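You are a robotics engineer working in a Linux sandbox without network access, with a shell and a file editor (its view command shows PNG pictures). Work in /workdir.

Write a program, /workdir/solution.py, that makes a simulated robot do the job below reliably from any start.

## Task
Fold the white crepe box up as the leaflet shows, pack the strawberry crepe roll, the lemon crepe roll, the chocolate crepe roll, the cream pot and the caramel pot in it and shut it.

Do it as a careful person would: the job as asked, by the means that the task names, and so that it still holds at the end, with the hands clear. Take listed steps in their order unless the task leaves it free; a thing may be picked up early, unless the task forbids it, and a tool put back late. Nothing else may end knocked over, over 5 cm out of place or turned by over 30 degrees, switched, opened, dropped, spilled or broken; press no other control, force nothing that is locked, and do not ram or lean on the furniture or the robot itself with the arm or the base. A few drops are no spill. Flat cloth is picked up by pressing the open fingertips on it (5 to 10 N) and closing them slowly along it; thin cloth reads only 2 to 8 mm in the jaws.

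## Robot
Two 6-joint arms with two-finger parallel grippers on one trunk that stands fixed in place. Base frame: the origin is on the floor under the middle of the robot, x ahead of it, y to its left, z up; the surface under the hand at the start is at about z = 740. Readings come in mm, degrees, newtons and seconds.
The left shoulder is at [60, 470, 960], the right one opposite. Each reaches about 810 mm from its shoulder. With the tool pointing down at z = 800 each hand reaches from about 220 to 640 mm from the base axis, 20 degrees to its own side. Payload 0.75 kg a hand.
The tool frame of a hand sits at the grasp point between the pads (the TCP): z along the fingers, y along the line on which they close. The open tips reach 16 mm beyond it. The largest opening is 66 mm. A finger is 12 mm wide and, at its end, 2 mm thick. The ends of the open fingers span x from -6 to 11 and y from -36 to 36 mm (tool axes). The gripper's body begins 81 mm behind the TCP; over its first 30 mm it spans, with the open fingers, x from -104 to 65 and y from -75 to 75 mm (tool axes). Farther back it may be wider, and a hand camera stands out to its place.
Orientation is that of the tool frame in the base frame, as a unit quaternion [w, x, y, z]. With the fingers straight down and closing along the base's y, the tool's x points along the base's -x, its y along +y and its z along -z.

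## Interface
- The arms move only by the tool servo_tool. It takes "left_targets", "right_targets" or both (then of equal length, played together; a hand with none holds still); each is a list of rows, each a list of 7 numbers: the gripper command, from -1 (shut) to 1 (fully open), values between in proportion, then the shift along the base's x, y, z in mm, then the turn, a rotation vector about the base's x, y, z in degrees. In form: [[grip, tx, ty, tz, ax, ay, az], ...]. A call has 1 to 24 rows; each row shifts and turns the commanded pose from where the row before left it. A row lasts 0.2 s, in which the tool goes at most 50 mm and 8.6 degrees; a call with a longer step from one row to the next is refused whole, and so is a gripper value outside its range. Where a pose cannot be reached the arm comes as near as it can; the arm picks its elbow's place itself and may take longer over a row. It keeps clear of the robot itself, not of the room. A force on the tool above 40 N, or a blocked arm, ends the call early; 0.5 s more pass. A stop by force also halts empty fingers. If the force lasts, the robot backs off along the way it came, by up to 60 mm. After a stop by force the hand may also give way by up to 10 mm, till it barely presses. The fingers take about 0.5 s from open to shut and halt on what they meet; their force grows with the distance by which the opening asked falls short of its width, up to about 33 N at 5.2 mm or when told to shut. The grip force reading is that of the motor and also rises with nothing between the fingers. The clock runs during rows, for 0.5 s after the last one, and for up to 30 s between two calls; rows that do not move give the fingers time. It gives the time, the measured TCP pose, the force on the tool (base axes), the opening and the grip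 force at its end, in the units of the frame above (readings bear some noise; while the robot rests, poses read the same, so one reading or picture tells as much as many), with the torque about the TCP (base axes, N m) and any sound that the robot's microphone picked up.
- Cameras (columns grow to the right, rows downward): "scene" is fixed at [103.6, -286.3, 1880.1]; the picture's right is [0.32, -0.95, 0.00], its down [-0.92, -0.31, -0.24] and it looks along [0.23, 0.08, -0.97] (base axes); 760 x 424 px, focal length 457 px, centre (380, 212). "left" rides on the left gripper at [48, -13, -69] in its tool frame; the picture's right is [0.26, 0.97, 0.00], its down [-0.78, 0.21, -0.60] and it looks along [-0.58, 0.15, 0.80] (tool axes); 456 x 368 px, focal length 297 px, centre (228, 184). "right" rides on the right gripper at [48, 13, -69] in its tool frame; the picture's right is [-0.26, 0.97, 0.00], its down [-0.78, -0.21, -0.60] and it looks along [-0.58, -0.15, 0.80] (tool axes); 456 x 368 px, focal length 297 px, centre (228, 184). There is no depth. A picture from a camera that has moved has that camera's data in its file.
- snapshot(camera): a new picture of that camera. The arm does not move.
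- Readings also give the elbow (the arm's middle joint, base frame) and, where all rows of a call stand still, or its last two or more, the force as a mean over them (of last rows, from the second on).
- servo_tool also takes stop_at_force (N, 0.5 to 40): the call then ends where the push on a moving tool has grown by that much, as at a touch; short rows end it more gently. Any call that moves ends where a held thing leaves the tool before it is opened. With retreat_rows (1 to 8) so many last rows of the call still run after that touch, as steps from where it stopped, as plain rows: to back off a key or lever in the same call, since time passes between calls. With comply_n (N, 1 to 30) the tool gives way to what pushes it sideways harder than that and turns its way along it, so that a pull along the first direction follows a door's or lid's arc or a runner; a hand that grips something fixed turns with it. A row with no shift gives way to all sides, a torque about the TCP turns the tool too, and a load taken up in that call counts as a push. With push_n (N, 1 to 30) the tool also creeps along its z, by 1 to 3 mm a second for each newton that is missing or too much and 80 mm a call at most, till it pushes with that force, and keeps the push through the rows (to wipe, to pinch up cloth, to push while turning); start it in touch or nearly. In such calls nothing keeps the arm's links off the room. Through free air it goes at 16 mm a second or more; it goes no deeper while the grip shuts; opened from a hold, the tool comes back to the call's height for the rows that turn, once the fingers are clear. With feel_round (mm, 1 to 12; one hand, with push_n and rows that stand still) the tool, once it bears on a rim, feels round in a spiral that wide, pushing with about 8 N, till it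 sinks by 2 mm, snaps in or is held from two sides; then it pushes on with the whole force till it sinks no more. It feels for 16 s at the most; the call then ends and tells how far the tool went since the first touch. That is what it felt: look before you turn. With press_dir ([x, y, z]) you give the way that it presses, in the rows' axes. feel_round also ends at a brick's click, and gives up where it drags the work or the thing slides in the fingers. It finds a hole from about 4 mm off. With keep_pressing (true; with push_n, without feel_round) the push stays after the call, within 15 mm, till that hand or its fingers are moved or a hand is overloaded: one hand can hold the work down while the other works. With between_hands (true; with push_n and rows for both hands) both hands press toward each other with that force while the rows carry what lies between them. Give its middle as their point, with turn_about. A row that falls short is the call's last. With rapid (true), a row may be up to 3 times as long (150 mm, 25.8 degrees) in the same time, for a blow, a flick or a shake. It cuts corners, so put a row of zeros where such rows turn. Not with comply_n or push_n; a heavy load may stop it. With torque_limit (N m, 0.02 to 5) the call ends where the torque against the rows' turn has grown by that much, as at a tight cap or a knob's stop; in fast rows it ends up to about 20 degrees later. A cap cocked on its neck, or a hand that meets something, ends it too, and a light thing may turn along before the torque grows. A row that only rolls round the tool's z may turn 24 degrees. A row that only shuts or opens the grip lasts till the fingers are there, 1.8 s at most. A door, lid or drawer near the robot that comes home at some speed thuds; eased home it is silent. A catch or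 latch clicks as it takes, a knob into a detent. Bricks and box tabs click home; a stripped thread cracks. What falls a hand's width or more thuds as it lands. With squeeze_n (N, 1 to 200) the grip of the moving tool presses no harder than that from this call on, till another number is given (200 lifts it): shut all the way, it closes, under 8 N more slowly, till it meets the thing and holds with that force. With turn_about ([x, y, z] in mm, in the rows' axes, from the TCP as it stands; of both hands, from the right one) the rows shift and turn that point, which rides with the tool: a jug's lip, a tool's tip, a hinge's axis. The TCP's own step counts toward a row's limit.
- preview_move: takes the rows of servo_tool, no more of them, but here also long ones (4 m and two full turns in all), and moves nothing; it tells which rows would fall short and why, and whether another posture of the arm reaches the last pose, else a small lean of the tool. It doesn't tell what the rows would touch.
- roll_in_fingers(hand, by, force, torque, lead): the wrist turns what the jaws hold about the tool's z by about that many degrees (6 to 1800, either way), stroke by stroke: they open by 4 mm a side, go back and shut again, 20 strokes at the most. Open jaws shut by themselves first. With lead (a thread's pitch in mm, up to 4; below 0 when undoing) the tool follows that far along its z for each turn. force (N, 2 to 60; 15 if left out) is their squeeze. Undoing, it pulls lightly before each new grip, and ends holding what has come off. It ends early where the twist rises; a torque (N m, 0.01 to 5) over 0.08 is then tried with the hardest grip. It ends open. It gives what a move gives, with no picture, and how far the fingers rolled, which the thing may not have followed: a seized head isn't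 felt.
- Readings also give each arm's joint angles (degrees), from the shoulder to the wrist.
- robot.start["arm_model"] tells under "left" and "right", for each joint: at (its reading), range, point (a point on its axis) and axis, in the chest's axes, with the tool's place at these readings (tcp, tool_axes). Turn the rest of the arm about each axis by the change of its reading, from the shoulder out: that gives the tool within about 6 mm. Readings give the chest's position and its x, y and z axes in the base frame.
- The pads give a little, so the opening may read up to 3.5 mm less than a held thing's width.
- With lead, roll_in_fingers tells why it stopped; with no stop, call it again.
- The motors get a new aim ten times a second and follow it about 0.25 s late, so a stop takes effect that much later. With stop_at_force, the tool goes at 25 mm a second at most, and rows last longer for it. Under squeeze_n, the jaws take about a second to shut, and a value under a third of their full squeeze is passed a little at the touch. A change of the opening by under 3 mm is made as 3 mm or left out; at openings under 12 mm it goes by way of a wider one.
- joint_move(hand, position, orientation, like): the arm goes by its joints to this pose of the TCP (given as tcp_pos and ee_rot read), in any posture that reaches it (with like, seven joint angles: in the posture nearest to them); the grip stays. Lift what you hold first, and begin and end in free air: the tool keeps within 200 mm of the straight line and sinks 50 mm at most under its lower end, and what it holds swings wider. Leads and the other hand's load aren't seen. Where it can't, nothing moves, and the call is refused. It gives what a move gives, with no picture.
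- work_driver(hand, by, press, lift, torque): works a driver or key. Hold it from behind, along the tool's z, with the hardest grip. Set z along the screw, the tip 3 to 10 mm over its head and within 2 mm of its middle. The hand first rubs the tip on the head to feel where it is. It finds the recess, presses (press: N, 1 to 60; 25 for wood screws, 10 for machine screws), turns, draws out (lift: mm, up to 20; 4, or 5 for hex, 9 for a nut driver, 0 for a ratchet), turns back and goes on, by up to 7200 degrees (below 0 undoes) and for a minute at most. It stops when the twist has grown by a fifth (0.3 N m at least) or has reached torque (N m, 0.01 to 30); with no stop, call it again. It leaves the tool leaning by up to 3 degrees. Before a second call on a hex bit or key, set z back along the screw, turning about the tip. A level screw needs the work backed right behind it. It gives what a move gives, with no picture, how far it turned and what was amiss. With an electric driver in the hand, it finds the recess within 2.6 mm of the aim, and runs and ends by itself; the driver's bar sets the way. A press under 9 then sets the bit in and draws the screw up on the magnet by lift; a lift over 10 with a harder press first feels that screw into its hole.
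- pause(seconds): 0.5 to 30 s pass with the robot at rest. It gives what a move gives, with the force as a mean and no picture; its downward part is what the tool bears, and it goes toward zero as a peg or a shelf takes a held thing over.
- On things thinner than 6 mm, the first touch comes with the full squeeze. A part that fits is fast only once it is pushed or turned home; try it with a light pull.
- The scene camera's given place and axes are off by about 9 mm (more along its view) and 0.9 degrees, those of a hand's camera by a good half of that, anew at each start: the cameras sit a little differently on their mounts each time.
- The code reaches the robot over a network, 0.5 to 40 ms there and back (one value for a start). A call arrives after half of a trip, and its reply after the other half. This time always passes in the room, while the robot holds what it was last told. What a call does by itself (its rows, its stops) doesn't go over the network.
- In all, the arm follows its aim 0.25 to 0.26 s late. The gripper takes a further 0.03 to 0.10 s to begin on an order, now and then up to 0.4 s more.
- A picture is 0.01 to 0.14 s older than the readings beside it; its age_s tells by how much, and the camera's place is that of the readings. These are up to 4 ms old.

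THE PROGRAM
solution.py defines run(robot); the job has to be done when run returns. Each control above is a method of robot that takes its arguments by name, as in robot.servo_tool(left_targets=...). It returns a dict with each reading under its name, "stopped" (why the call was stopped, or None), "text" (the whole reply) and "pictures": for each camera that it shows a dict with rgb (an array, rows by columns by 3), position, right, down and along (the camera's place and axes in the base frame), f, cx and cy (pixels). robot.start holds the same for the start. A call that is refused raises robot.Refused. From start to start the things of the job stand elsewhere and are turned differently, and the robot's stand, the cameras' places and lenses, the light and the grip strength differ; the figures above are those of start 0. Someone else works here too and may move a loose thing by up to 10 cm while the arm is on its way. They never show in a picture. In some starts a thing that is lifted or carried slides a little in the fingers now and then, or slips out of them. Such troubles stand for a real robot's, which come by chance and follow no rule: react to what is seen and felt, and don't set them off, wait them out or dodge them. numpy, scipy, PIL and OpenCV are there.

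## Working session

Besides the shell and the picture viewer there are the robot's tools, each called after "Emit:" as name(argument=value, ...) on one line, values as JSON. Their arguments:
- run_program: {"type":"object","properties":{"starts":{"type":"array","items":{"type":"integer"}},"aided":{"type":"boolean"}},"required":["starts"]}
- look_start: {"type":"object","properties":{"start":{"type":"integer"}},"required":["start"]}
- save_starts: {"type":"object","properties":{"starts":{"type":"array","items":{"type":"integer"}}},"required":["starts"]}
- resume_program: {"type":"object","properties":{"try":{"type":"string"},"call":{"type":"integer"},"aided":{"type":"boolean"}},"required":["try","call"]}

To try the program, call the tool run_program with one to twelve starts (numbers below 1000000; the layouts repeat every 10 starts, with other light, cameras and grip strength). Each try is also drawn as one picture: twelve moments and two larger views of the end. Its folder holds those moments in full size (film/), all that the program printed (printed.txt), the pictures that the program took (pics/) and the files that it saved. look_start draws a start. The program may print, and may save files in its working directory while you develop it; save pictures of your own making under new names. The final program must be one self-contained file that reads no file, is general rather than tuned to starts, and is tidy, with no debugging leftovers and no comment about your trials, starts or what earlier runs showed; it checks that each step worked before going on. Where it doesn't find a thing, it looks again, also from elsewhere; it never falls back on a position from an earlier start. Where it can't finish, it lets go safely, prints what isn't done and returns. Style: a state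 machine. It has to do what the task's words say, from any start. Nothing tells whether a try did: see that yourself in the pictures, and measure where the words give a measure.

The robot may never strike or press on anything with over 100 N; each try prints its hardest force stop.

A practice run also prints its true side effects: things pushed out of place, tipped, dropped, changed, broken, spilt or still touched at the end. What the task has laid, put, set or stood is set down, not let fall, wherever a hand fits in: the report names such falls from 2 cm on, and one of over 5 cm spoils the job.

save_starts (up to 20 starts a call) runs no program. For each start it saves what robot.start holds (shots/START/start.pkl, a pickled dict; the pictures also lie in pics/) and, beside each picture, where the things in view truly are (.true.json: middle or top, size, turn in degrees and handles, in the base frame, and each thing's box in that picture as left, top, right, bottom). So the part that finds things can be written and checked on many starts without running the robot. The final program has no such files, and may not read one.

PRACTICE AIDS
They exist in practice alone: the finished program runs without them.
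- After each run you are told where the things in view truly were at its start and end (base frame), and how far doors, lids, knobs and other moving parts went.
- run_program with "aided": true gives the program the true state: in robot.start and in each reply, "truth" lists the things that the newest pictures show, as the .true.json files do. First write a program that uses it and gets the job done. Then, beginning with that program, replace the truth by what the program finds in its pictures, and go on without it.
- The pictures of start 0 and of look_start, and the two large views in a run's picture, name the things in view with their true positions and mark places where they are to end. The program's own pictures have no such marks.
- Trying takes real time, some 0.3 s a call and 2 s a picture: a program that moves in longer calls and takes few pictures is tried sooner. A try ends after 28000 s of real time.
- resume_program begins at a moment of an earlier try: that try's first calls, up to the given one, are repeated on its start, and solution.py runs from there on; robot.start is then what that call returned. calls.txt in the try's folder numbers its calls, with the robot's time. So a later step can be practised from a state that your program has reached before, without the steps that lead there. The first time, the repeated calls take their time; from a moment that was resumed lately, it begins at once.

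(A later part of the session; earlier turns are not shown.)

```bash
cd /workdir; ls; wc -l src/* dev/*; cat src/a_base.py src/b_arm.py
```

```text
dev
pics
runs
shots
solution.py
src
start0
tmp
     96 src/a_base.py
    283 src/b_arm.py
    147 src/c_box.py
    206 src/d_sight.py
    116 src/f_cell.py
    292 src/g_fold.py
      0 dev/__pycache__
     24 dev/core.py
     40 dev/exp_cycle.py
     24 dev/exp_pinch.py
     30 dev/exp_slip.py
     33 dev/exp_trials.py
     65 dev/fit0.py
     25 dev/fit1.py
     58 dev/harness.py
    235 dev/lib.py
      5 dev/load.py
     20 dev/vis.py
   1699 total
"""Fold a roll-end box up from its flat blank, pack it and shut it, with two arms.

Lengths are in mm, angles in degrees and forces in N.  The program works in a frame in which the
blank's lid lies to the robot's right; if it lies to the left, readings and orders are mirrored.
"""
import re
from collections import namedtuple

import cv2
import numpy as np
from scipy.spatial import ConvexHull
from scipy.spatial.transform import Rotation

TABLE = 740.0
EX, EY, EZ = np.eye(3)
ZERO = np.zeros(3)


class Trouble(Exception):
    """A step did not go as planned."""


class Slipped(Trouble):
    """What the fingers held has left them."""


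# ---------------------------------------------------------------------------------- geometry

def vec(*values):
    return np.array(values, float)


def norm(v):
    return float(np.linalg.norm(v))


def unit(v):
    return np.asarray(v, float) / norm(v)


def sin(angle):
    return np.sin(np.radians(angle))


def cos(angle):
    return np.cos(np.radians(angle))


def atan2(y, x):
    return np.degrees(np.arctan2(y, x))


def wrap(angle):
    return (angle + 180) % 360 - 180


def turn(rotation_vector):
    return cv2.Rodrigues(np.radians(np.asarray(rotation_vector, float)))[0]


def turn_vector(matrix):
    return Rotation.from_matrix(matrix).as_rotvec(degrees=True)


def tool_axes(along, closing):
    """The tool's orientation with its fingers along one direction and closing along another."""
    z = unit(along)
    y = unit(closing - z * (z @ closing))
    return np.column_stack([np.cross(y, z), y, z])


class Solid:
    """A convex body, given by its corners."""

    def __init__(self, corners):
        self.corners = np.array(corners, float)
        planes = np.unique(ConvexHull(self.corners).equations.round(5), axis=0)
        self.normals, self.offsets = planes[:, :3], planes[:, 3]

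    @classmethod
    def block(cls, xs, ys, zs):
        return cls([(x, y, z) for x in xs for y in ys for z in zs])

    def distance(self, points):
        """How far each point lies outside (less than the true distance near corners)."""
        return (points @ self.normals.T + self.offsets).max(-1)

    def hides(self, eye, points, margin=0.0):
        """Whether the body lies between the eye and each point."""
        start = self.normals @ eye + self.offsets - margin
        rate = (points - eye) @ self.normals.T
        with np.errstate(divide='ignore', invalid='ignore'):
            at = -start / rate
        enter = np.where(rate < 0, at, 0).max(1)
        leave = np.where(rate >= 0, at, 1).min(1)
        return np.maximum(enter, 0) < np.minimum(leave, 1)
# -------------------------------------------------------------------------------------- arms

OPEN = 66.0
TIP = vec(2.5, 0, 16)                       # the middle of the shut fingertips, in tool axes
DOWN = np.diag([-1.0, 1.0, -1.0])
MOST = 35.0                                 # the largest force reading that is planned for
JOINT_LOW = vec(-175, -102, 4, -172, 12, -172)
JOINT_HIGH = vec(175, 68, 176, 172, 124, 172)
PLAY = vec(.15, .68, .42, .2, .22, .2)      # how far friction keeps each joint behind its aim
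SAG = vec(0, .16, .17, 1.0, .1, .3)         # how far each joint gives to gravity, per N m
GIVE = vec(.8, .21, .21, .8, .35, 2.0)      # how far it gives to a load on the tool, per N m

BODY = [Solid.block((-24, 24), (-75, 75), (-125, -81)),
        Solid.block((38, 68), (-35, 35), (-95, -58)),
        Solid.block((-104, -24), (-45, 45), (-145, -92)),
        Solid.block((-35, 35), (-35, 35), (-200, -125))]
FINGER = Solid([(TIP[0] + x * half, y, z) for x in (-1, 1)
                for z, half, thick in ((16, 6, 2), (-39, 23, 20), (-62, 30, 20), (-81, 30, 20))
                for y in (0, thick)])

Way = namedtuple('Way', 'p R grip push', defaults=(None, None))
Way.__doc__ = """A pose of the TCP, with the opening and the force to exert there."""


def way(place, axes, point=TIP, grip=None, push=None):
    """The Way that puts a point of the tool at a place."""
    return Way(place - axes @ point, axes, grip, push)


def finger_tip(side, opening=OPEN):
    """The inner edge of the tip of the finger on the tool's +y or -y side."""
    return TIP + vec(0, side * opening / 2, 0)


class Arm:
    """One arm: its kinematics, its errors and what it was last told."""

    def __init__(self, name):
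        self.name = name
        self.side = 1 if name == 'left' else -1
        self.shoulder = vec(60, 470 * self.side, 960)
        self.offset = np.zeros(6)       # true less read joint angles
        self.mount = np.zeros(6)        # shift and turn of the camera on its mount
        self.trim = np.zeros(6)         # learnt share of the joints' lag
        self.sense = np.zeros(6)        # which way each joint last moved
        self.read = self.aim = self.order = None
        self.force = ZERO
        self.opening = self.grip = OPEN
        self.push = ZERO

    def chain(self, q):
        """The TCP's place and axes, and a point on and the direction of each joint's axis."""
        roll = -self.side * EZ
        links = ((ZERO, roll), (ZERO, EY), (vec(59.5, 0, 300), EY),
                 (300 * EZ, roll), (ZERO, EY), (ZERO, roll))
        p, R, points, axes = self.shoulder, np.eye(3), [], []
        for (shift, axis), angle in zip(links, q):
            p = p + R @ shift
            points.append(p)
            axes.append(R @ axis)
            R = R @ turn(axis * angle)
        return p + 199.8 * R[:, 2], R, np.array(points), np.array(axes)

    def joints(self, p, R):
        """The joint angles for a pose of the TCP, or None if it is too far away."""
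        wrist = p - 199.8 * R[:, 2] - self.shoulder
        upper, skew = np.hypot(59.5, 300), atan2(59.5, 300)
        c = (wrist @ wrist - upper ** 2 - 300 ** 2) / (600 * upper)
        if abs(c) > 1:
            return None
        bend = np.degrees(np.arccos(c))
        waist = atan2(wrist[1], wrist[0])
        lift = atan2(norm(wrist[:2]), wrist[2]) - atan2(300 * sin(bend), upper + 300 * c) - skew
        M = (turn(waist * EZ) @ turn((lift + bend + skew) * EY)).T @ R
        s = -self.side
        return vec(s * waist, lift, bend + skew, s * atan2(M[1, 2], M[0, 2]),
                   atan2(norm(M[:2, 2]), M[2, 2]), s * atan2(M[2, 1], -M[2, 0]))

    def reach(self, target):
        """The joint angles for a Way, or None if the arm can't take it with room to spare."""
        q = self.joints(target.p, target.R)
        if q is None or q[2] < 28 or np.any(q < JOINT_LOW) or np.any(q > JOINT_HIGH):
            return None
        return q

    def pose(self):
        """Where the TCP truly is."""
        return Way(*self.chain(self.read + self.offset)[:2])

    def aimed(self):
        """Where the TCP is meant to be."""
        return Way(*self.chain(self.aim)[:2])

    def place(self, point=TIP):
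        p, R = self.pose()[:2]
        return p + R @ point

    def lag(self, q, push):
        """How far the joints stay behind their orders at these angles."""
        p, R, points, axes = self.chain(q)
        elbow, wrist = points[2], points[3]
        moment = GIVE * np.sum(np.cross(axes, p - points) * push, 1) / 1000
        for last, mass, middle in ((2, .8, (self.shoulder + elbow) / 2), (3, .7, (elbow + wrist) / 2),
                                   (6, .8, wrist + R @ vec(-10, 0, 100))):
            moment[:last] += (SAG * np.cross(axes, middle - points)[:, 2])[:last] * mass * 9.81e-3
        return moment + PLAY * self.sense + self.trim

    def bearable(self, q, push):
        """As much of a push as keeps the force reading, with the joints' friction in it, off its limit."""
        p, _, points, axes = self.chain(q)
        levers = np.hstack([np.cross(axes, p - points) / 1000, axes])
        friction = np.linalg.solve(levers, PLAY * self.sense / GIVE)[:3]
        return next((push * share for share in np.arange(1, .3, -.03) if norm(push * share + friction) < MOST), push * .3)

    def row(self, q, grip, push):
        """The servo row that brings the joints to these true angles."""
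        self.sense = np.clip(self.sense + (q - self.aim) / .08, -1, 1)
        self.aim, self.grip, self.push = q, grip, push
        p, R = self.chain(q - self.offset + self.lag(q, self.bearable(q, push)))[:2]
        (p0, R0), self.order = self.order, (p, R)
        return [np.clip(2 * grip / OPEN - 1, -1, 1), *(p - p0), *turn_vector(R @ R0.T)]

    def solids(self, q=None, opening=None):
        """The arm's bodies, each as (solid, origin, axes)."""
        p, R, points, _ = self.chain(self.read + self.offset if q is None else q)
        half = (self.opening if opening is None else opening) / 2
        parts = [(body, p, R) for body in BODY]
        parts += [(FINGER, p + R[:, 1] * s * half, R * vec(1, s, 1)) for s in (1, -1)]
        for a, b in ((points[0], points[2]), (points[2], points[3])):
            parts.append((LINK, a, tool_axes(b - a, np.cross(b - a, EZ) + 1e-6 * EY)))
        return parts


LINK = Solid.block((-45, 45), (-45, 45), (-40, 335))


class Robot:
    """The two arms, moved in true coordinates, and the cameras."""

    def __init__(self, link):
        self.link = link
        self.mirrored = False
        self.left, self.right = self.arms = Arm('left'), Arm('right')
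        self.clicks = 0
        self.take(link.start)
        for arm in self.arms:
            self.restart(arm)
            arm.order = (arm.order[0] + vec(1, 0, 8), DOWN)

    def outer(self, name):
        """What the robot calls this hand or camera."""
        return {'left': 'right', 'right': 'left'}.get(name, name) if self.mirrored else name

    def flip(self):
        return vec(1, -1 if self.mirrored else 1, 1)

    def mirror(self):
        """Swap left and right in all that follows."""
        self.mirrored = not self.mirrored
        self.left, self.right = self.arms = self.right, self.left
        m = vec(1, -1, 1)
        for arm, name in zip(self.arms, ('left', 'right')):
            arm.name, arm.side, arm.shoulder = name, -arm.side, arm.shoulder * m
            arm.order = (arm.order[0] * m, arm.order[1] * np.outer(m, m))

    def take(self, reply):
        m = self.flip()
        for arm in self.arms:
            name = self.outer(arm.name)
            w, x, y, z = reply[name + '_ee_rot']
            R = Rotation.from_quat([x, y, z, w]).as_matrix() * np.outer(m, m)
            q = arm.joints(np.array(reply[name + '_tcp_pos']) * m, R)
            arm.read = np.delete(reply[name + '_joint angles'], 2) if q is None else q
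            arm.opening = reply[name + '_opening']
            arm.force = np.array(reply[name + '_force']) * m
        self.time = reply['t']
        self.clicks += sum(line.count('click') for line in reply['text'].splitlines() if line.startswith('heard'))

    @staticmethod
    def restart(arm):
        """After a stop the orders go on from where the arm stands."""
        arm.aim, arm.order, arm.push = arm.read + arm.offset, arm.chain(arm.read)[:2], ZERO

    def play(self, steps, holding=False, **options):
        """Send each arm through its list of (joint angles, opening, push)."""
        m = self.flip()
        signs = np.r_[1, m, m * m[1]]
        table, owners = [], []
        for i in range(max(map(len, steps.values()))):
            rows = np.array([signs * arm.row(*path[min(i, len(path) - 1)]) for arm, path in steps.items()])
            parts = int(max(max(norm(row[1:4]) / 49, norm(row[4:]) / 8.5) for row in rows)) + 1
            rows[:, 1:] /= parts
            table, owners = table + [rows] * parts, owners + [i] * parts
        for first in range(0, len(table), 24):
            chunk = np.array(table[first:first + 24])
            rows = {self.outer(arm.name) + '_targets': chunk[:, i].tolist() for i, arm in enumerate(steps)}
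            reply = self.link.servo_tool(**rows, **options)
            self.take(reply)
            why = reply['stopped'] or ('out of reach' if any('reach' in key for key in reply) else '')
            if not why:
                continue
            for arm in steps:
                self.restart(arm)
            if 'left the tool' not in why:
                raise Trouble(f'the move was stopped: {why}')
            if holding:
                raise Slipped('what the fingers held has left them')
            row = re.search(r'row (\d+)', why)
            done = owners[first + min(int(row[1]) if row else 24, len(chunk)) - 1]
            return self.play({arm: path[min(done, len(path) - 1):] for arm, path in steps.items()}, **options)

    def move(self, paths, speed=26.0, spin=5.5, hold=0, **options):
        """Move the arms in straight lines through their Ways, which they pass together."""
        paths = {arm: [path] if isinstance(path, Way) else path for arm, path in paths.items()}
        now = {arm: arm.aimed()._replace(grip=arm.grip, push=arm.push) for arm in paths}
        steps = {arm: [] for arm in paths}
        for i in range(max(map(len, paths.values()))):
            legs, count = {}, 1
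            for arm, path in paths.items():
                a, b = now[arm], path[min(i, len(path) - 1)]
                b = Way(b.p, b.R, a.grip if b.grip is None else b.grip, ZERO if b.push is None else b.push)
                swing = turn_vector(b.R @ a.R.T)
                count = max(count, int(np.ceil(max(norm(b.p - a.p) / speed + norm(b.push - a.push) / 12, norm(swing) / spin) - 1e-3)))
                legs[arm], now[arm] = (a, b, swing), b
            for arm, (a, b, swing) in legs.items():
                for t in np.arange(1, count + 1) / count:
                    q = arm.reach(Way(a.p + (b.p - a.p) * t, turn(swing * t) @ a.R))
                    if q is None:
                        raise Trouble(f'the {self.outer(arm.name)} arm does not reach {b.p.round()}')
                    steps[arm].append((q, a.grip + (b.grip - a.grip) * t, a.push + (b.push - a.push) * t))
        self.play({arm: path + path[-1:] * hold for arm, path in steps.items()}, **options)

    def swing(self, targets):
        """Move the arms through free air, each joint evenly."""
        steps = {}
        for arm, target in targets.items():
            end = arm.reach(target)
            if end is None:
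                raise Trouble(f'the {self.outer(arm.name)} arm does not reach {target.p.round()}')
            probe = [arm.chain(q) for q in np.linspace(arm.aim, end, 11)]
            pace = max(max(norm(a[0] - b[0]) / 34, norm(turn_vector(a[1] @ b[1].T)) / 6.8)
                       for a, b in zip(probe, probe[1:]))
            grip = arm.grip if target.grip is None else target.grip
            steps[arm] = [(q, grip, ZERO) for q in np.linspace(arm.aim, end, int(10 * pace) + 2)[1:]]
        self.play(steps)

    def settle(self, *arms, within=0.7):
        """Correct what the arms, in free air, still are off their aims."""
        for _ in range(2):
            off = [arm for arm in arms if norm(arm.pose().p - arm.aimed().p) > within]
            if not off:
                break
            for arm in off:
                error = arm.aim - arm.read - arm.offset
                arm.trim += np.where(np.abs(arm.sense) > .9, error, 0)
                arm.sense = np.where(np.abs(error) > .04, np.sign(error), arm.sense)
            self.play({arm: [(arm.aim, arm.grip, ZERO)] for arm in off})

    def insist(self, arm, direction, within=0.8, rounds=3):
        """Push harder in a direction till the arm is no longer short of its aim."""
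        for _ in range(rounds):
            short = (arm.aimed().p - arm.pose().p) @ direction
            if short < within or norm(arm.force) > MOST - 5:
                break
            give = (arm.chain(arm.aim + arm.lag(arm.aim, direction) - arm.lag(arm.aim, ZERO))[0] - arm.aimed().p) @ direction
            self.play({arm: [(arm.aim, arm.grip, arm.push + direction * min(5, short / give))]})

    def set_grip(self, arm, opening, rows=3, **options):
        self.play({arm: [(arm.aim, opening, arm.push)] * rows}, **options)

    def wait(self, seconds):
        self.take(self.link.pause(seconds=seconds))

    def picture(self, camera):
        """A new picture, as (pixels, focal length, centre, camera place, camera axes)."""
        name = self.outer(camera)
        shot = self.link.snapshot(camera=name)['pictures'][name]
        m = self.flip()
        rgb, centre = np.asarray(shot['rgb']), vec(shot['cx'], shot['cy'])
        axes = np.column_stack([shot['right'], shot['down'], shot['along']]) * m[:, None]
        if self.mirrored:
            rgb, centre[0], axes[:, 0] = rgb[:, ::-1].copy(), rgb.shape[1] - centre[0], -axes[:, 0]
        return rgb, shot['f'], centre - .5, np.array(shot['position']) * m, axeswc: dev/__pycache__: Is a directory
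```

```bash
cd /workdir; cat src/c_box.py src/d_sight.py
```

```text
# --------------------------------------------------------------------------------------- box

CARD = 3.2          # thickness of the card
NEAR, FAR = -1, 1   # the box's two sides, as the robot sees them


def both_halves(half):
    return half + [(-x, y) for x, y in reversed(half)]


class Panel:
    """One flat part of the blank.  The blank's x runs across it, its y toward the front wall."""

    def __init__(self, parent, hinge, outward, outline):
        self.parent = parent
        self.hinge, self.outward = vec(*hinge, 0), vec(*outward, 0)
        self.outline = np.array([(x, y, 0) for x, y in outline], float)
        self.solid = Solid([p + EZ * z for p in self.outline for z in (-CARD / 2, CARD / 2)])


def make_panels():
    panels = {
        'base': Panel(None, (0, 0), (0, 0), both_halves([(101.6, -106.5), (101.6, 106.5)])),
        'front': Panel('base', (0, 106.5), (0, 1), both_halves([(102.7, 106.5), (102.7, 159.7)])),
        'rim': Panel('front', (0, 159.7), (0, 1), both_halves([(98.2, 159.7), (98.2, 166.3)])),
        'inner': Panel('rim', (0, 166.3), (0, 1), both_halves(
            [(98, 166.3), (95.7, 216.6), (72.5, 216.6), (72.5, 219.7), (39.5, 219.7), (39.5, 216.6)])),
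        'back': Panel('base', (0, -106.5), (0, -1), both_halves([(101.3, -106.5), (101.3, -159.8)])),
        'lid': Panel('back', (0, -159.8), (0, -1), both_halves([(97.2, -159.8), (97.2, -362.6)])),
        'flap': Panel('lid', (0, -362.6), (0, -1), both_halves([(92, -362.6), (80.5, -407)]))}
    ear = [(104.3, 103.1), (152.7, 103.1), (152.7, 142), (142.5, 162.2), (104.3, 162.2)]
    wing = [(97.2, 165.3), (105.6, 168), (112.2, 172), (119.8, 180), (125.6, 188), (132.4, 200),
            (140.6, 217), (140.6, 338), (97.2, 355.5)]
    for s in (NEAR, FAR):
        panels['side', s] = Panel('base', (101.6 * s, 0), (s, 0), [
            (x * s, y) for x, y in ((101.6, -103.1), (154.5, -103.1), (154.5, 103.1), (101.6, 103.1))])
        for name, end in (('front ear', 1), ('back ear', -1)):
            panels[name, s] = Panel(('side', s), (128.5 * s, 103.1 * end), (0, end),
                                    [(x * s, y * end) for x, y in ear])
        panels['wing', s] = Panel('lid', (97.2 * s, -260), (s, 0), [(x * s, -y) for x, y in wing])
    return panels


PANELS = make_panels()
NAMES = list(PANELS)
INDEX = {name: i for i, name in enumerate(NAMES)}
WIDTH = {'side': 52.9, 'wing': 43.4, 'flap': 44.4, 'inner': 50.3}


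def lineage(name):
    return [] if name is None else [name] + lineage(PANELS[name].parent)


# CARRIES[i, j]: turning panel i about its hinge moves panel j.
CARRIES = np.array([[a in lineage(b) for b in NAMES] for a in NAMES])


def cut_edges(step=5.0):
    """Points along the card's cut edges: panel, place, outward normal and gap to the next panel."""
    lines = []
    for name, panel in PANELS.items():
        middle = panel.outline.mean(0)
        for a, b in zip(panel.outline, np.roll(panel.outline, -1, 0)):
            normal = unit(np.cross(b - a, EZ))
            lines.append((name, a, b, normal * np.sign(normal @ (a - middle))))
    for s in (NEAR, FAR):
        for y, normal in ((97.5, EY), (101.7, -EY)):
            lines.append(('base', vec(38 * s, y, 0), vec(74 * s, y, 0), normal))
    found = []
    for name, a, b, normal in lines:
        count = int(norm(b - a) / step)
        for p in (a + (b - a) * (i + .5) / count for i in range(count)):
            if all(panel.solid.distance(p + normal * .5) > 0
                   for other, panel in PANELS.items() if other != name):
                found.append((INDEX[name], p, normal))
    return [np.array(column) for column in zip(*found)]


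EDGE_PANEL, EDGE_POINT, EDGE_NORMAL = cut_edges()
Hinge = namedtuple('Hinge', 'origin out up axis')
Hinge.__doc__ = """A crease: its middle, and its panel's direction and inner face's normal."""


class Box:
    """Where the box stands and how far each of its creases is folded."""

    def __init__(self, x=0.0, y=0.0, yaw=0.0):
        self.pose = vec(x, y, TABLE + CARD / 2, 0, 0, yaw)     # place, tilts about x and y, yaw
        self.angles = np.zeros(len(NAMES))

    def __getitem__(self, name):
        return self.angles[INDEX[name]]

    def __setitem__(self, name, angle):
        self.angles[INDEX[name]] = angle

    def folded(self, angles):
        """A copy with some creases at other angles."""
        box = Box()
        box.pose, box.angles = self.pose.copy(), self.angles.copy()
        for name, angle in angles.items():
            box[name] = angle
        return box

    @property
    def axes(self):
        return turn([*self.pose[3:5], 0]) @ turn(self.pose[5] * EZ)

    def frames(self):
        """For each panel the (shift, rotation) that takes the flat blank's points to their places."""
        frames = {'base': (self.pose[:3].copy(), self.axes)}
        for name, panel in PANELS.items():
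            if panel.parent:
                shift, R = frames[panel.parent]
                own = R @ turn(np.cross(panel.outward, EZ) * self[name])
                frames[name] = (shift + (R - own) @ panel.hinge, own)
        return frames

    def point(self, name, x, y, z=0.0):
        """Where a point of the flat blank is, z over the middle of this panel's card."""
        shift, R = self.frames()[name]
        return shift + R @ vec(x, y, z)

    def at(self, x, y, height=0.0):
        """A place in the base's axes, at a height over the table."""
        return self.point('base', x, y, height - CARD / 2)

    def hinge(self, name, angle=None):
        shift, R = (self if angle is None else self.folded({name: angle})).frames()[name]
        out, up = R @ PANELS[name].outward, R[:, 2]
        return Hinge(shift + R @ PANELS[name].hinge, out, up, np.cross(out, up))

    def lip(self, name, angle):
        """The middle of the outer face's free edge, with the panel folded this far."""
        hinge = self.hinge(name, angle)
        return hinge.origin + hinge.out * WIDTH[name[0] if type(name) is tuple else name] - hinge.up * CARD / 2

    def solids(self):
        return [(PANELS[name].solid, *frame) for name, frame in self.frames().items()]

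    def edges(self, eye):
        """The outline of the faces that are turned to the eye: points, normals and directions."""
        shifts, turns = (np.array(a)[EDGE_PANEL] for a in zip(*self.frames().values()))
        points = shifts + np.einsum('nij,nj->ni', turns, EDGE_POINT)
        normals, faces = np.einsum('nij,nj->ni', turns, EDGE_NORMAL), turns[:, :, 2]
        toward = np.sign(np.sum((eye - points) * faces, 1))[:, None]
        return points + faces * toward * CARD / 2, normals, np.cross(normals, faces)
# ------------------------------------------------------------------------------------- sight

def sample(image, places):
    """The image's values at an array of (column, row) places."""
    flat = places.reshape(-1, places.shape[-2], 2).astype(np.float32)
    values = cv2.remap(image, flat[..., 0], flat[..., 1], cv2.INTER_LINEAR, borderMode=cv2.BORDER_REPLICATE)
    return values.reshape(places.shape[:-1] + image.shape[2:])


def hidden(solids, eye, points, margin=0.0):
    """Which points the solids hide from the eye."""
    covered = np.zeros(len(points), bool)
    for solid, origin, axes in solids:
        covered |= solid.hides((eye - origin) @ axes, (points - origin) @ axes, margin)
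    return covered


class View:
    """One picture, with what is known of its camera's pose."""

    def __init__(self, robot, camera, scene_error):
        self.rgb, self.focal, self.centre, place, axes = robot.picture(camera)
        self.light = np.log(self.rgb.astype(np.float32).mean(2) + 25)
        self.size = vec(*self.light.shape[::-1])
        self.arm = next((arm for arm in robot.arms if arm.name == camera), None)
        self.blocks = [part for arm in robot.arms for part in arm.solids()]
        self.slack = np.zeros(6)        # what is left of the camera's error in this picture alone
        if self.arm:
            self.read = self.arm.read.copy()
            p, R = self.arm.chain(self.read)[:2]
            self.given, self.error = (R.T @ (place - p), R.T @ axes), self.arm.mount
            self.fingers = [(FINGER, EY * s * self.arm.opening / 2, np.diag([1., s, 1])) for s in (1, -1)]
            self.blocks = [part for arm in robot.arms if arm is not self.arm for part in arm.solids()]
        else:
            self.given, self.error = (place, axes), scene_error
        self.update()

    def update(self):
        """Work out the camera's pose, and how each unknown moves it: as (values, points, axes, slides)."""
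        place, axes = self.given[0] + self.error[:3], turn(self.error[3:]) @ self.given[1]
        self.motions, R = [], np.eye(3)
        slides = np.arange(6) < 3
        if self.arm:
            p, R, points, directions = self.arm.chain(self.read + self.arm.offset)
            place, axes = p + R @ place, R @ axes
            self.motions.append((self.arm.offset, points, directions, np.zeros(6, bool)))
            self.own = [(solid, p + R @ origin, R @ turned) for solid, origin, turned in self.fingers]
        self.eye, self.axes = place + self.slack[:3], turn(self.slack[3:]) @ axes
        self.motions += [(values, np.tile(self.eye, (6, 1)), np.vstack([frame.T, frame.T]), slides)
                         for values, frame in ((self.error, R), (self.slack, np.eye(3)))]

    def project(self, points):
        local = (points - self.eye) @ self.axes
        return local[..., :2] / np.maximum(local[..., 2:], 5) * self.focal + self.centre

    def ground(self, pixels, height):
        """The points at a height that these pixels show."""
        rays = np.concatenate([(pixels - self.centre) / self.focal, np.ones_like(pixels[..., :1])], -1) @ self.axes.T
        return self.eye + rays * (height - self.eye[2]) / rays[..., 2:]

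    def sees(self, points, border=4):
        """Which points lie in the picture and are not behind the robot."""
        pixels = self.project(points)
        seen = ((points - self.eye) @ self.axes[:, 2] > 25) & np.all(
            (pixels > border) & (pixels < self.size - 1 - border), 1)
        which = np.nonzero(seen)[0]
        covered = hidden(self.blocks, self.eye, points[which], 8)
        if self.arm:
            covered |= hidden(self.own, self.eye, points[which], 3)
        seen[which[covered]] = False
        return seen

    def outline(self, box, panels=None, border=4):
        """The box's edge points that this view should show: indices, points, pixels, outward normals."""
        points, normals, tangents = box.edges(self.eye)
        which = np.arange(len(points)) if panels is None else np.nonzero(panels[EDGE_PANEL])[0]
        which = which[self.sees(points[which], border)]
        near = points[which] + (self.eye - points[which]) * 1e-3
        which = which[~hidden(box.solids(), self.eye, near)]
        pixels = self.project(points[which])
        along = self.project(points[which] + tangents[which]) - pixels
        across = along[:, ::-1] * vec(1, -1) / (np.linalg.norm(along, axis=1, keepdims=True) + 1e-9)
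        across *= np.sign(np.sum((self.project(points[which] + normals[which]) - pixels) * across, 1))[:, None]
        return which, points[which], pixels, across

    def steps(self, pixels, across, offsets):
        """How much darker it gets outward, at these offsets from each pixel."""
        places = pixels[:, None] + across[:, None] * offsets[:, None]
        return sample(self.light, places - across[:, None]) - sample(self.light, places + across[:, None])

    def match(self, box, span, panels=None):
        """Look for the box's edges within span pixels: indices, found pixels and normals."""
        which, _, pixels, across = self.outline(box, panels)
        if not len(which):
            return which, pixels, across
        offsets = np.arange(-span, span + .1, .25)
        steps = self.steps(pixels, across, offsets)
        best = (np.minimum(steps, .25 + .2 * steps) * (1 - .4 * (offsets / span) ** 2)).argmax(1)
        good = (steps[np.arange(len(best)), best] > .07) & (best > 0) & (best < len(offsets) - 1)
        return which[good], (pixels + across * offsets[best, None])[good], across[good]

    def support(self, box, panels=None, span=1.0):
        """For each edge point in view, how well the picture bears it out (0 to 1)."""
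        _, _, pixels, across = self.outline(box, panels)
        if not len(pixels):
            return np.zeros(0)
        return np.clip(self.steps(pixels, across, np.linspace(-span, span, 5)).max(1) / .15, 0, 1)


def box_motions(box):
    """How the box's pose and its creases move its points, as in View.motions."""
    frames = box.frames()
    hinges = [(shift + R @ PANELS[name].hinge, R @ np.cross(PANELS[name].outward, EZ))
              for name, (shift, R) in ((name, frames[name]) for name in NAMES)]
    return [(box.pose, np.tile(box.pose[:3], (6, 1)), np.vstack([np.eye(3)] * 2), np.arange(6) < 3),
            (box.angles, *map(np.array, zip(*hinges)), np.zeros(len(NAMES), bool))]


def fit(views, box, unknowns, spans=(8, 5, 3, 2.5), panels=None):
    """Adjust the unknowns, each (array, expected values, spreads), till the box's edges fit the views.

    Gives the spread that is left in each unknown."""
    ends = np.cumsum([len(values) for values, _, _ in unknowns])
    columns = {id(values): slice(end - len(values), end) for (values, _, _), end in zip(unknowns, ends)}
    expected = np.concatenate([np.broadcast_to(mean, len(values)) for values, mean, _ in unknowns])
    firmness = np.concatenate([np.broadcast_to(spread, len(values)) for values, _, spread in unknowns]) ** -2.0
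    for span in spans:
        matches = [view.match(box, span if view.arm else max(2, span / 2), panels) for view in views]
        for _ in range(3):
            normal = np.diag(firmness)
            slope = firmness * (np.concatenate([values for values, _, _ in unknowns]) - expected)
            own_motions = box_motions(box)
            for view, (which, found, across) in zip(views, matches):
                points = box.edges(view.eye)[0][which]
                local = (points - view.eye) @ view.axes
                misses = np.sum((view.project(points) - found) * across, 1)
                pull = np.column_stack([across, -np.sum(across * local[:, :2], 1) / local[:, 2]])
                pull = pull * view.focal / local[:, 2:] @ view.axes.T
                rates = np.zeros((len(which), ends[-1]))
                for sign, motions in ((-1, view.motions), (1, own_motions)):
                    for values, origins, axes, slides in motions:
                        if id(values) in columns:
                            spin = np.cross(points, pull) @ axes.T - pull @ np.cross(axes, origins).T
                            rate = np.where(slides, pull @ axes.T, np.radians(spin))
                            if values is box.angles:
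                                rate *= CARRIES[:, EDGE_PANEL[which]].T
                            rates[:, columns[id(values)]] = sign * rate
                weights = .5 / (1 + (misses / max(.7, span / 4)) ** 2)
                normal += rates.T @ (rates * weights[:, None])
                slope += rates.T @ (misses * weights)
            step = np.linalg.solve(normal, slope)
            for values, _, _ in unknowns:
                values -= step[columns[id(values)]]
            for view in views:
                view.update()
    spreads = np.sqrt(np.diag(np.linalg.inv(normal)))
    return [spreads[columns[id(values)]] for values, _, _ in unknowns]


def gradients(image, blur):
    smooth = cv2.GaussianBlur(image, (0, 0), blur)
    return np.dstack([cv2.Sobel(smooth, cv2.CV_32F, 1, 0), cv2.Sobel(smooth, cv2.CV_32F, 0, 1)]) / 8


def search(view, box, yaws, xs, ys):
    """The best of these yaws and places for the box as it is folded, and how well it fits (0 to 1)."""
    slopes = gradients(view.light, 1.3)
    best = (-1.0, None)
    places = np.array([(x, y, 0) for x in xs for y in ys]) - box.pose[:3] * vec(1, 1, 0)
    for yaw in yaws:
        trial = box.folded({})
        trial.pose[5] = yaw
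        points, normals, _ = trial.edges(view.eye)
        keep = np.nonzero(~hidden(trial.solids(), view.eye, points + (view.eye - points) * 1e-3))[0][::4]
        points, normals = points[keep], normals[keep]
        across = view.project(points + normals) - view.project(points)
        across /= np.linalg.norm(across, axis=1, keepdims=True) + 1e-9
        pixels = view.project(points + places[:, None])
        inside = np.all((pixels > 1) & (pixels < view.size - 2), -1)
        scores = np.mean(np.clip(-np.sum(sample(slopes, pixels) * across, -1) / .06, -.3, 1) * inside, 1)
        if scores.max() > best[0]:
            trial.pose[:3] += places[scores.argmax()]
            best = (scores.max(), trial)
    return best[1], best[0]


def align(view, box):
    """Turn a hand's view, by its slack, till the box's edges roughly fit."""
    slopes = gradients(view.light, 2.5)
    shifts = np.array([(a, b) for a in range(-45, 46, 3) for b in range(-45, 46, 3)], float)
    start, best = view.axes.copy(), (-np.inf, view.slack[3:].copy())
    for roll in np.arange(-6, 6.1, 1.5):
        view.slack[3:] = start[:, 2] * roll
        view.update()
        _, _, pixels, across = view.outline(box, border=-30)
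        if len(pixels) < 10:
            continue
        places = pixels + shifts[:, None]
        inside = np.all((places > 1) & (places < view.size - 2), -1)
        scores = np.sum(np.clip(-np.sum(sample(slopes, places) * across, -1), -.02, .06) * inside, 1)
        scores *= 1 - .1 * np.sum(shifts ** 2, 1) / 45 ** 2
        if scores.max() > best[0]:
            du, dv = np.degrees(shifts[scores.argmax()] / view.focal) * .85
            best = (scores.max(), start @ vec(dv, -du, roll))
    view.slack[3:] = best[1]
    view.update()
```

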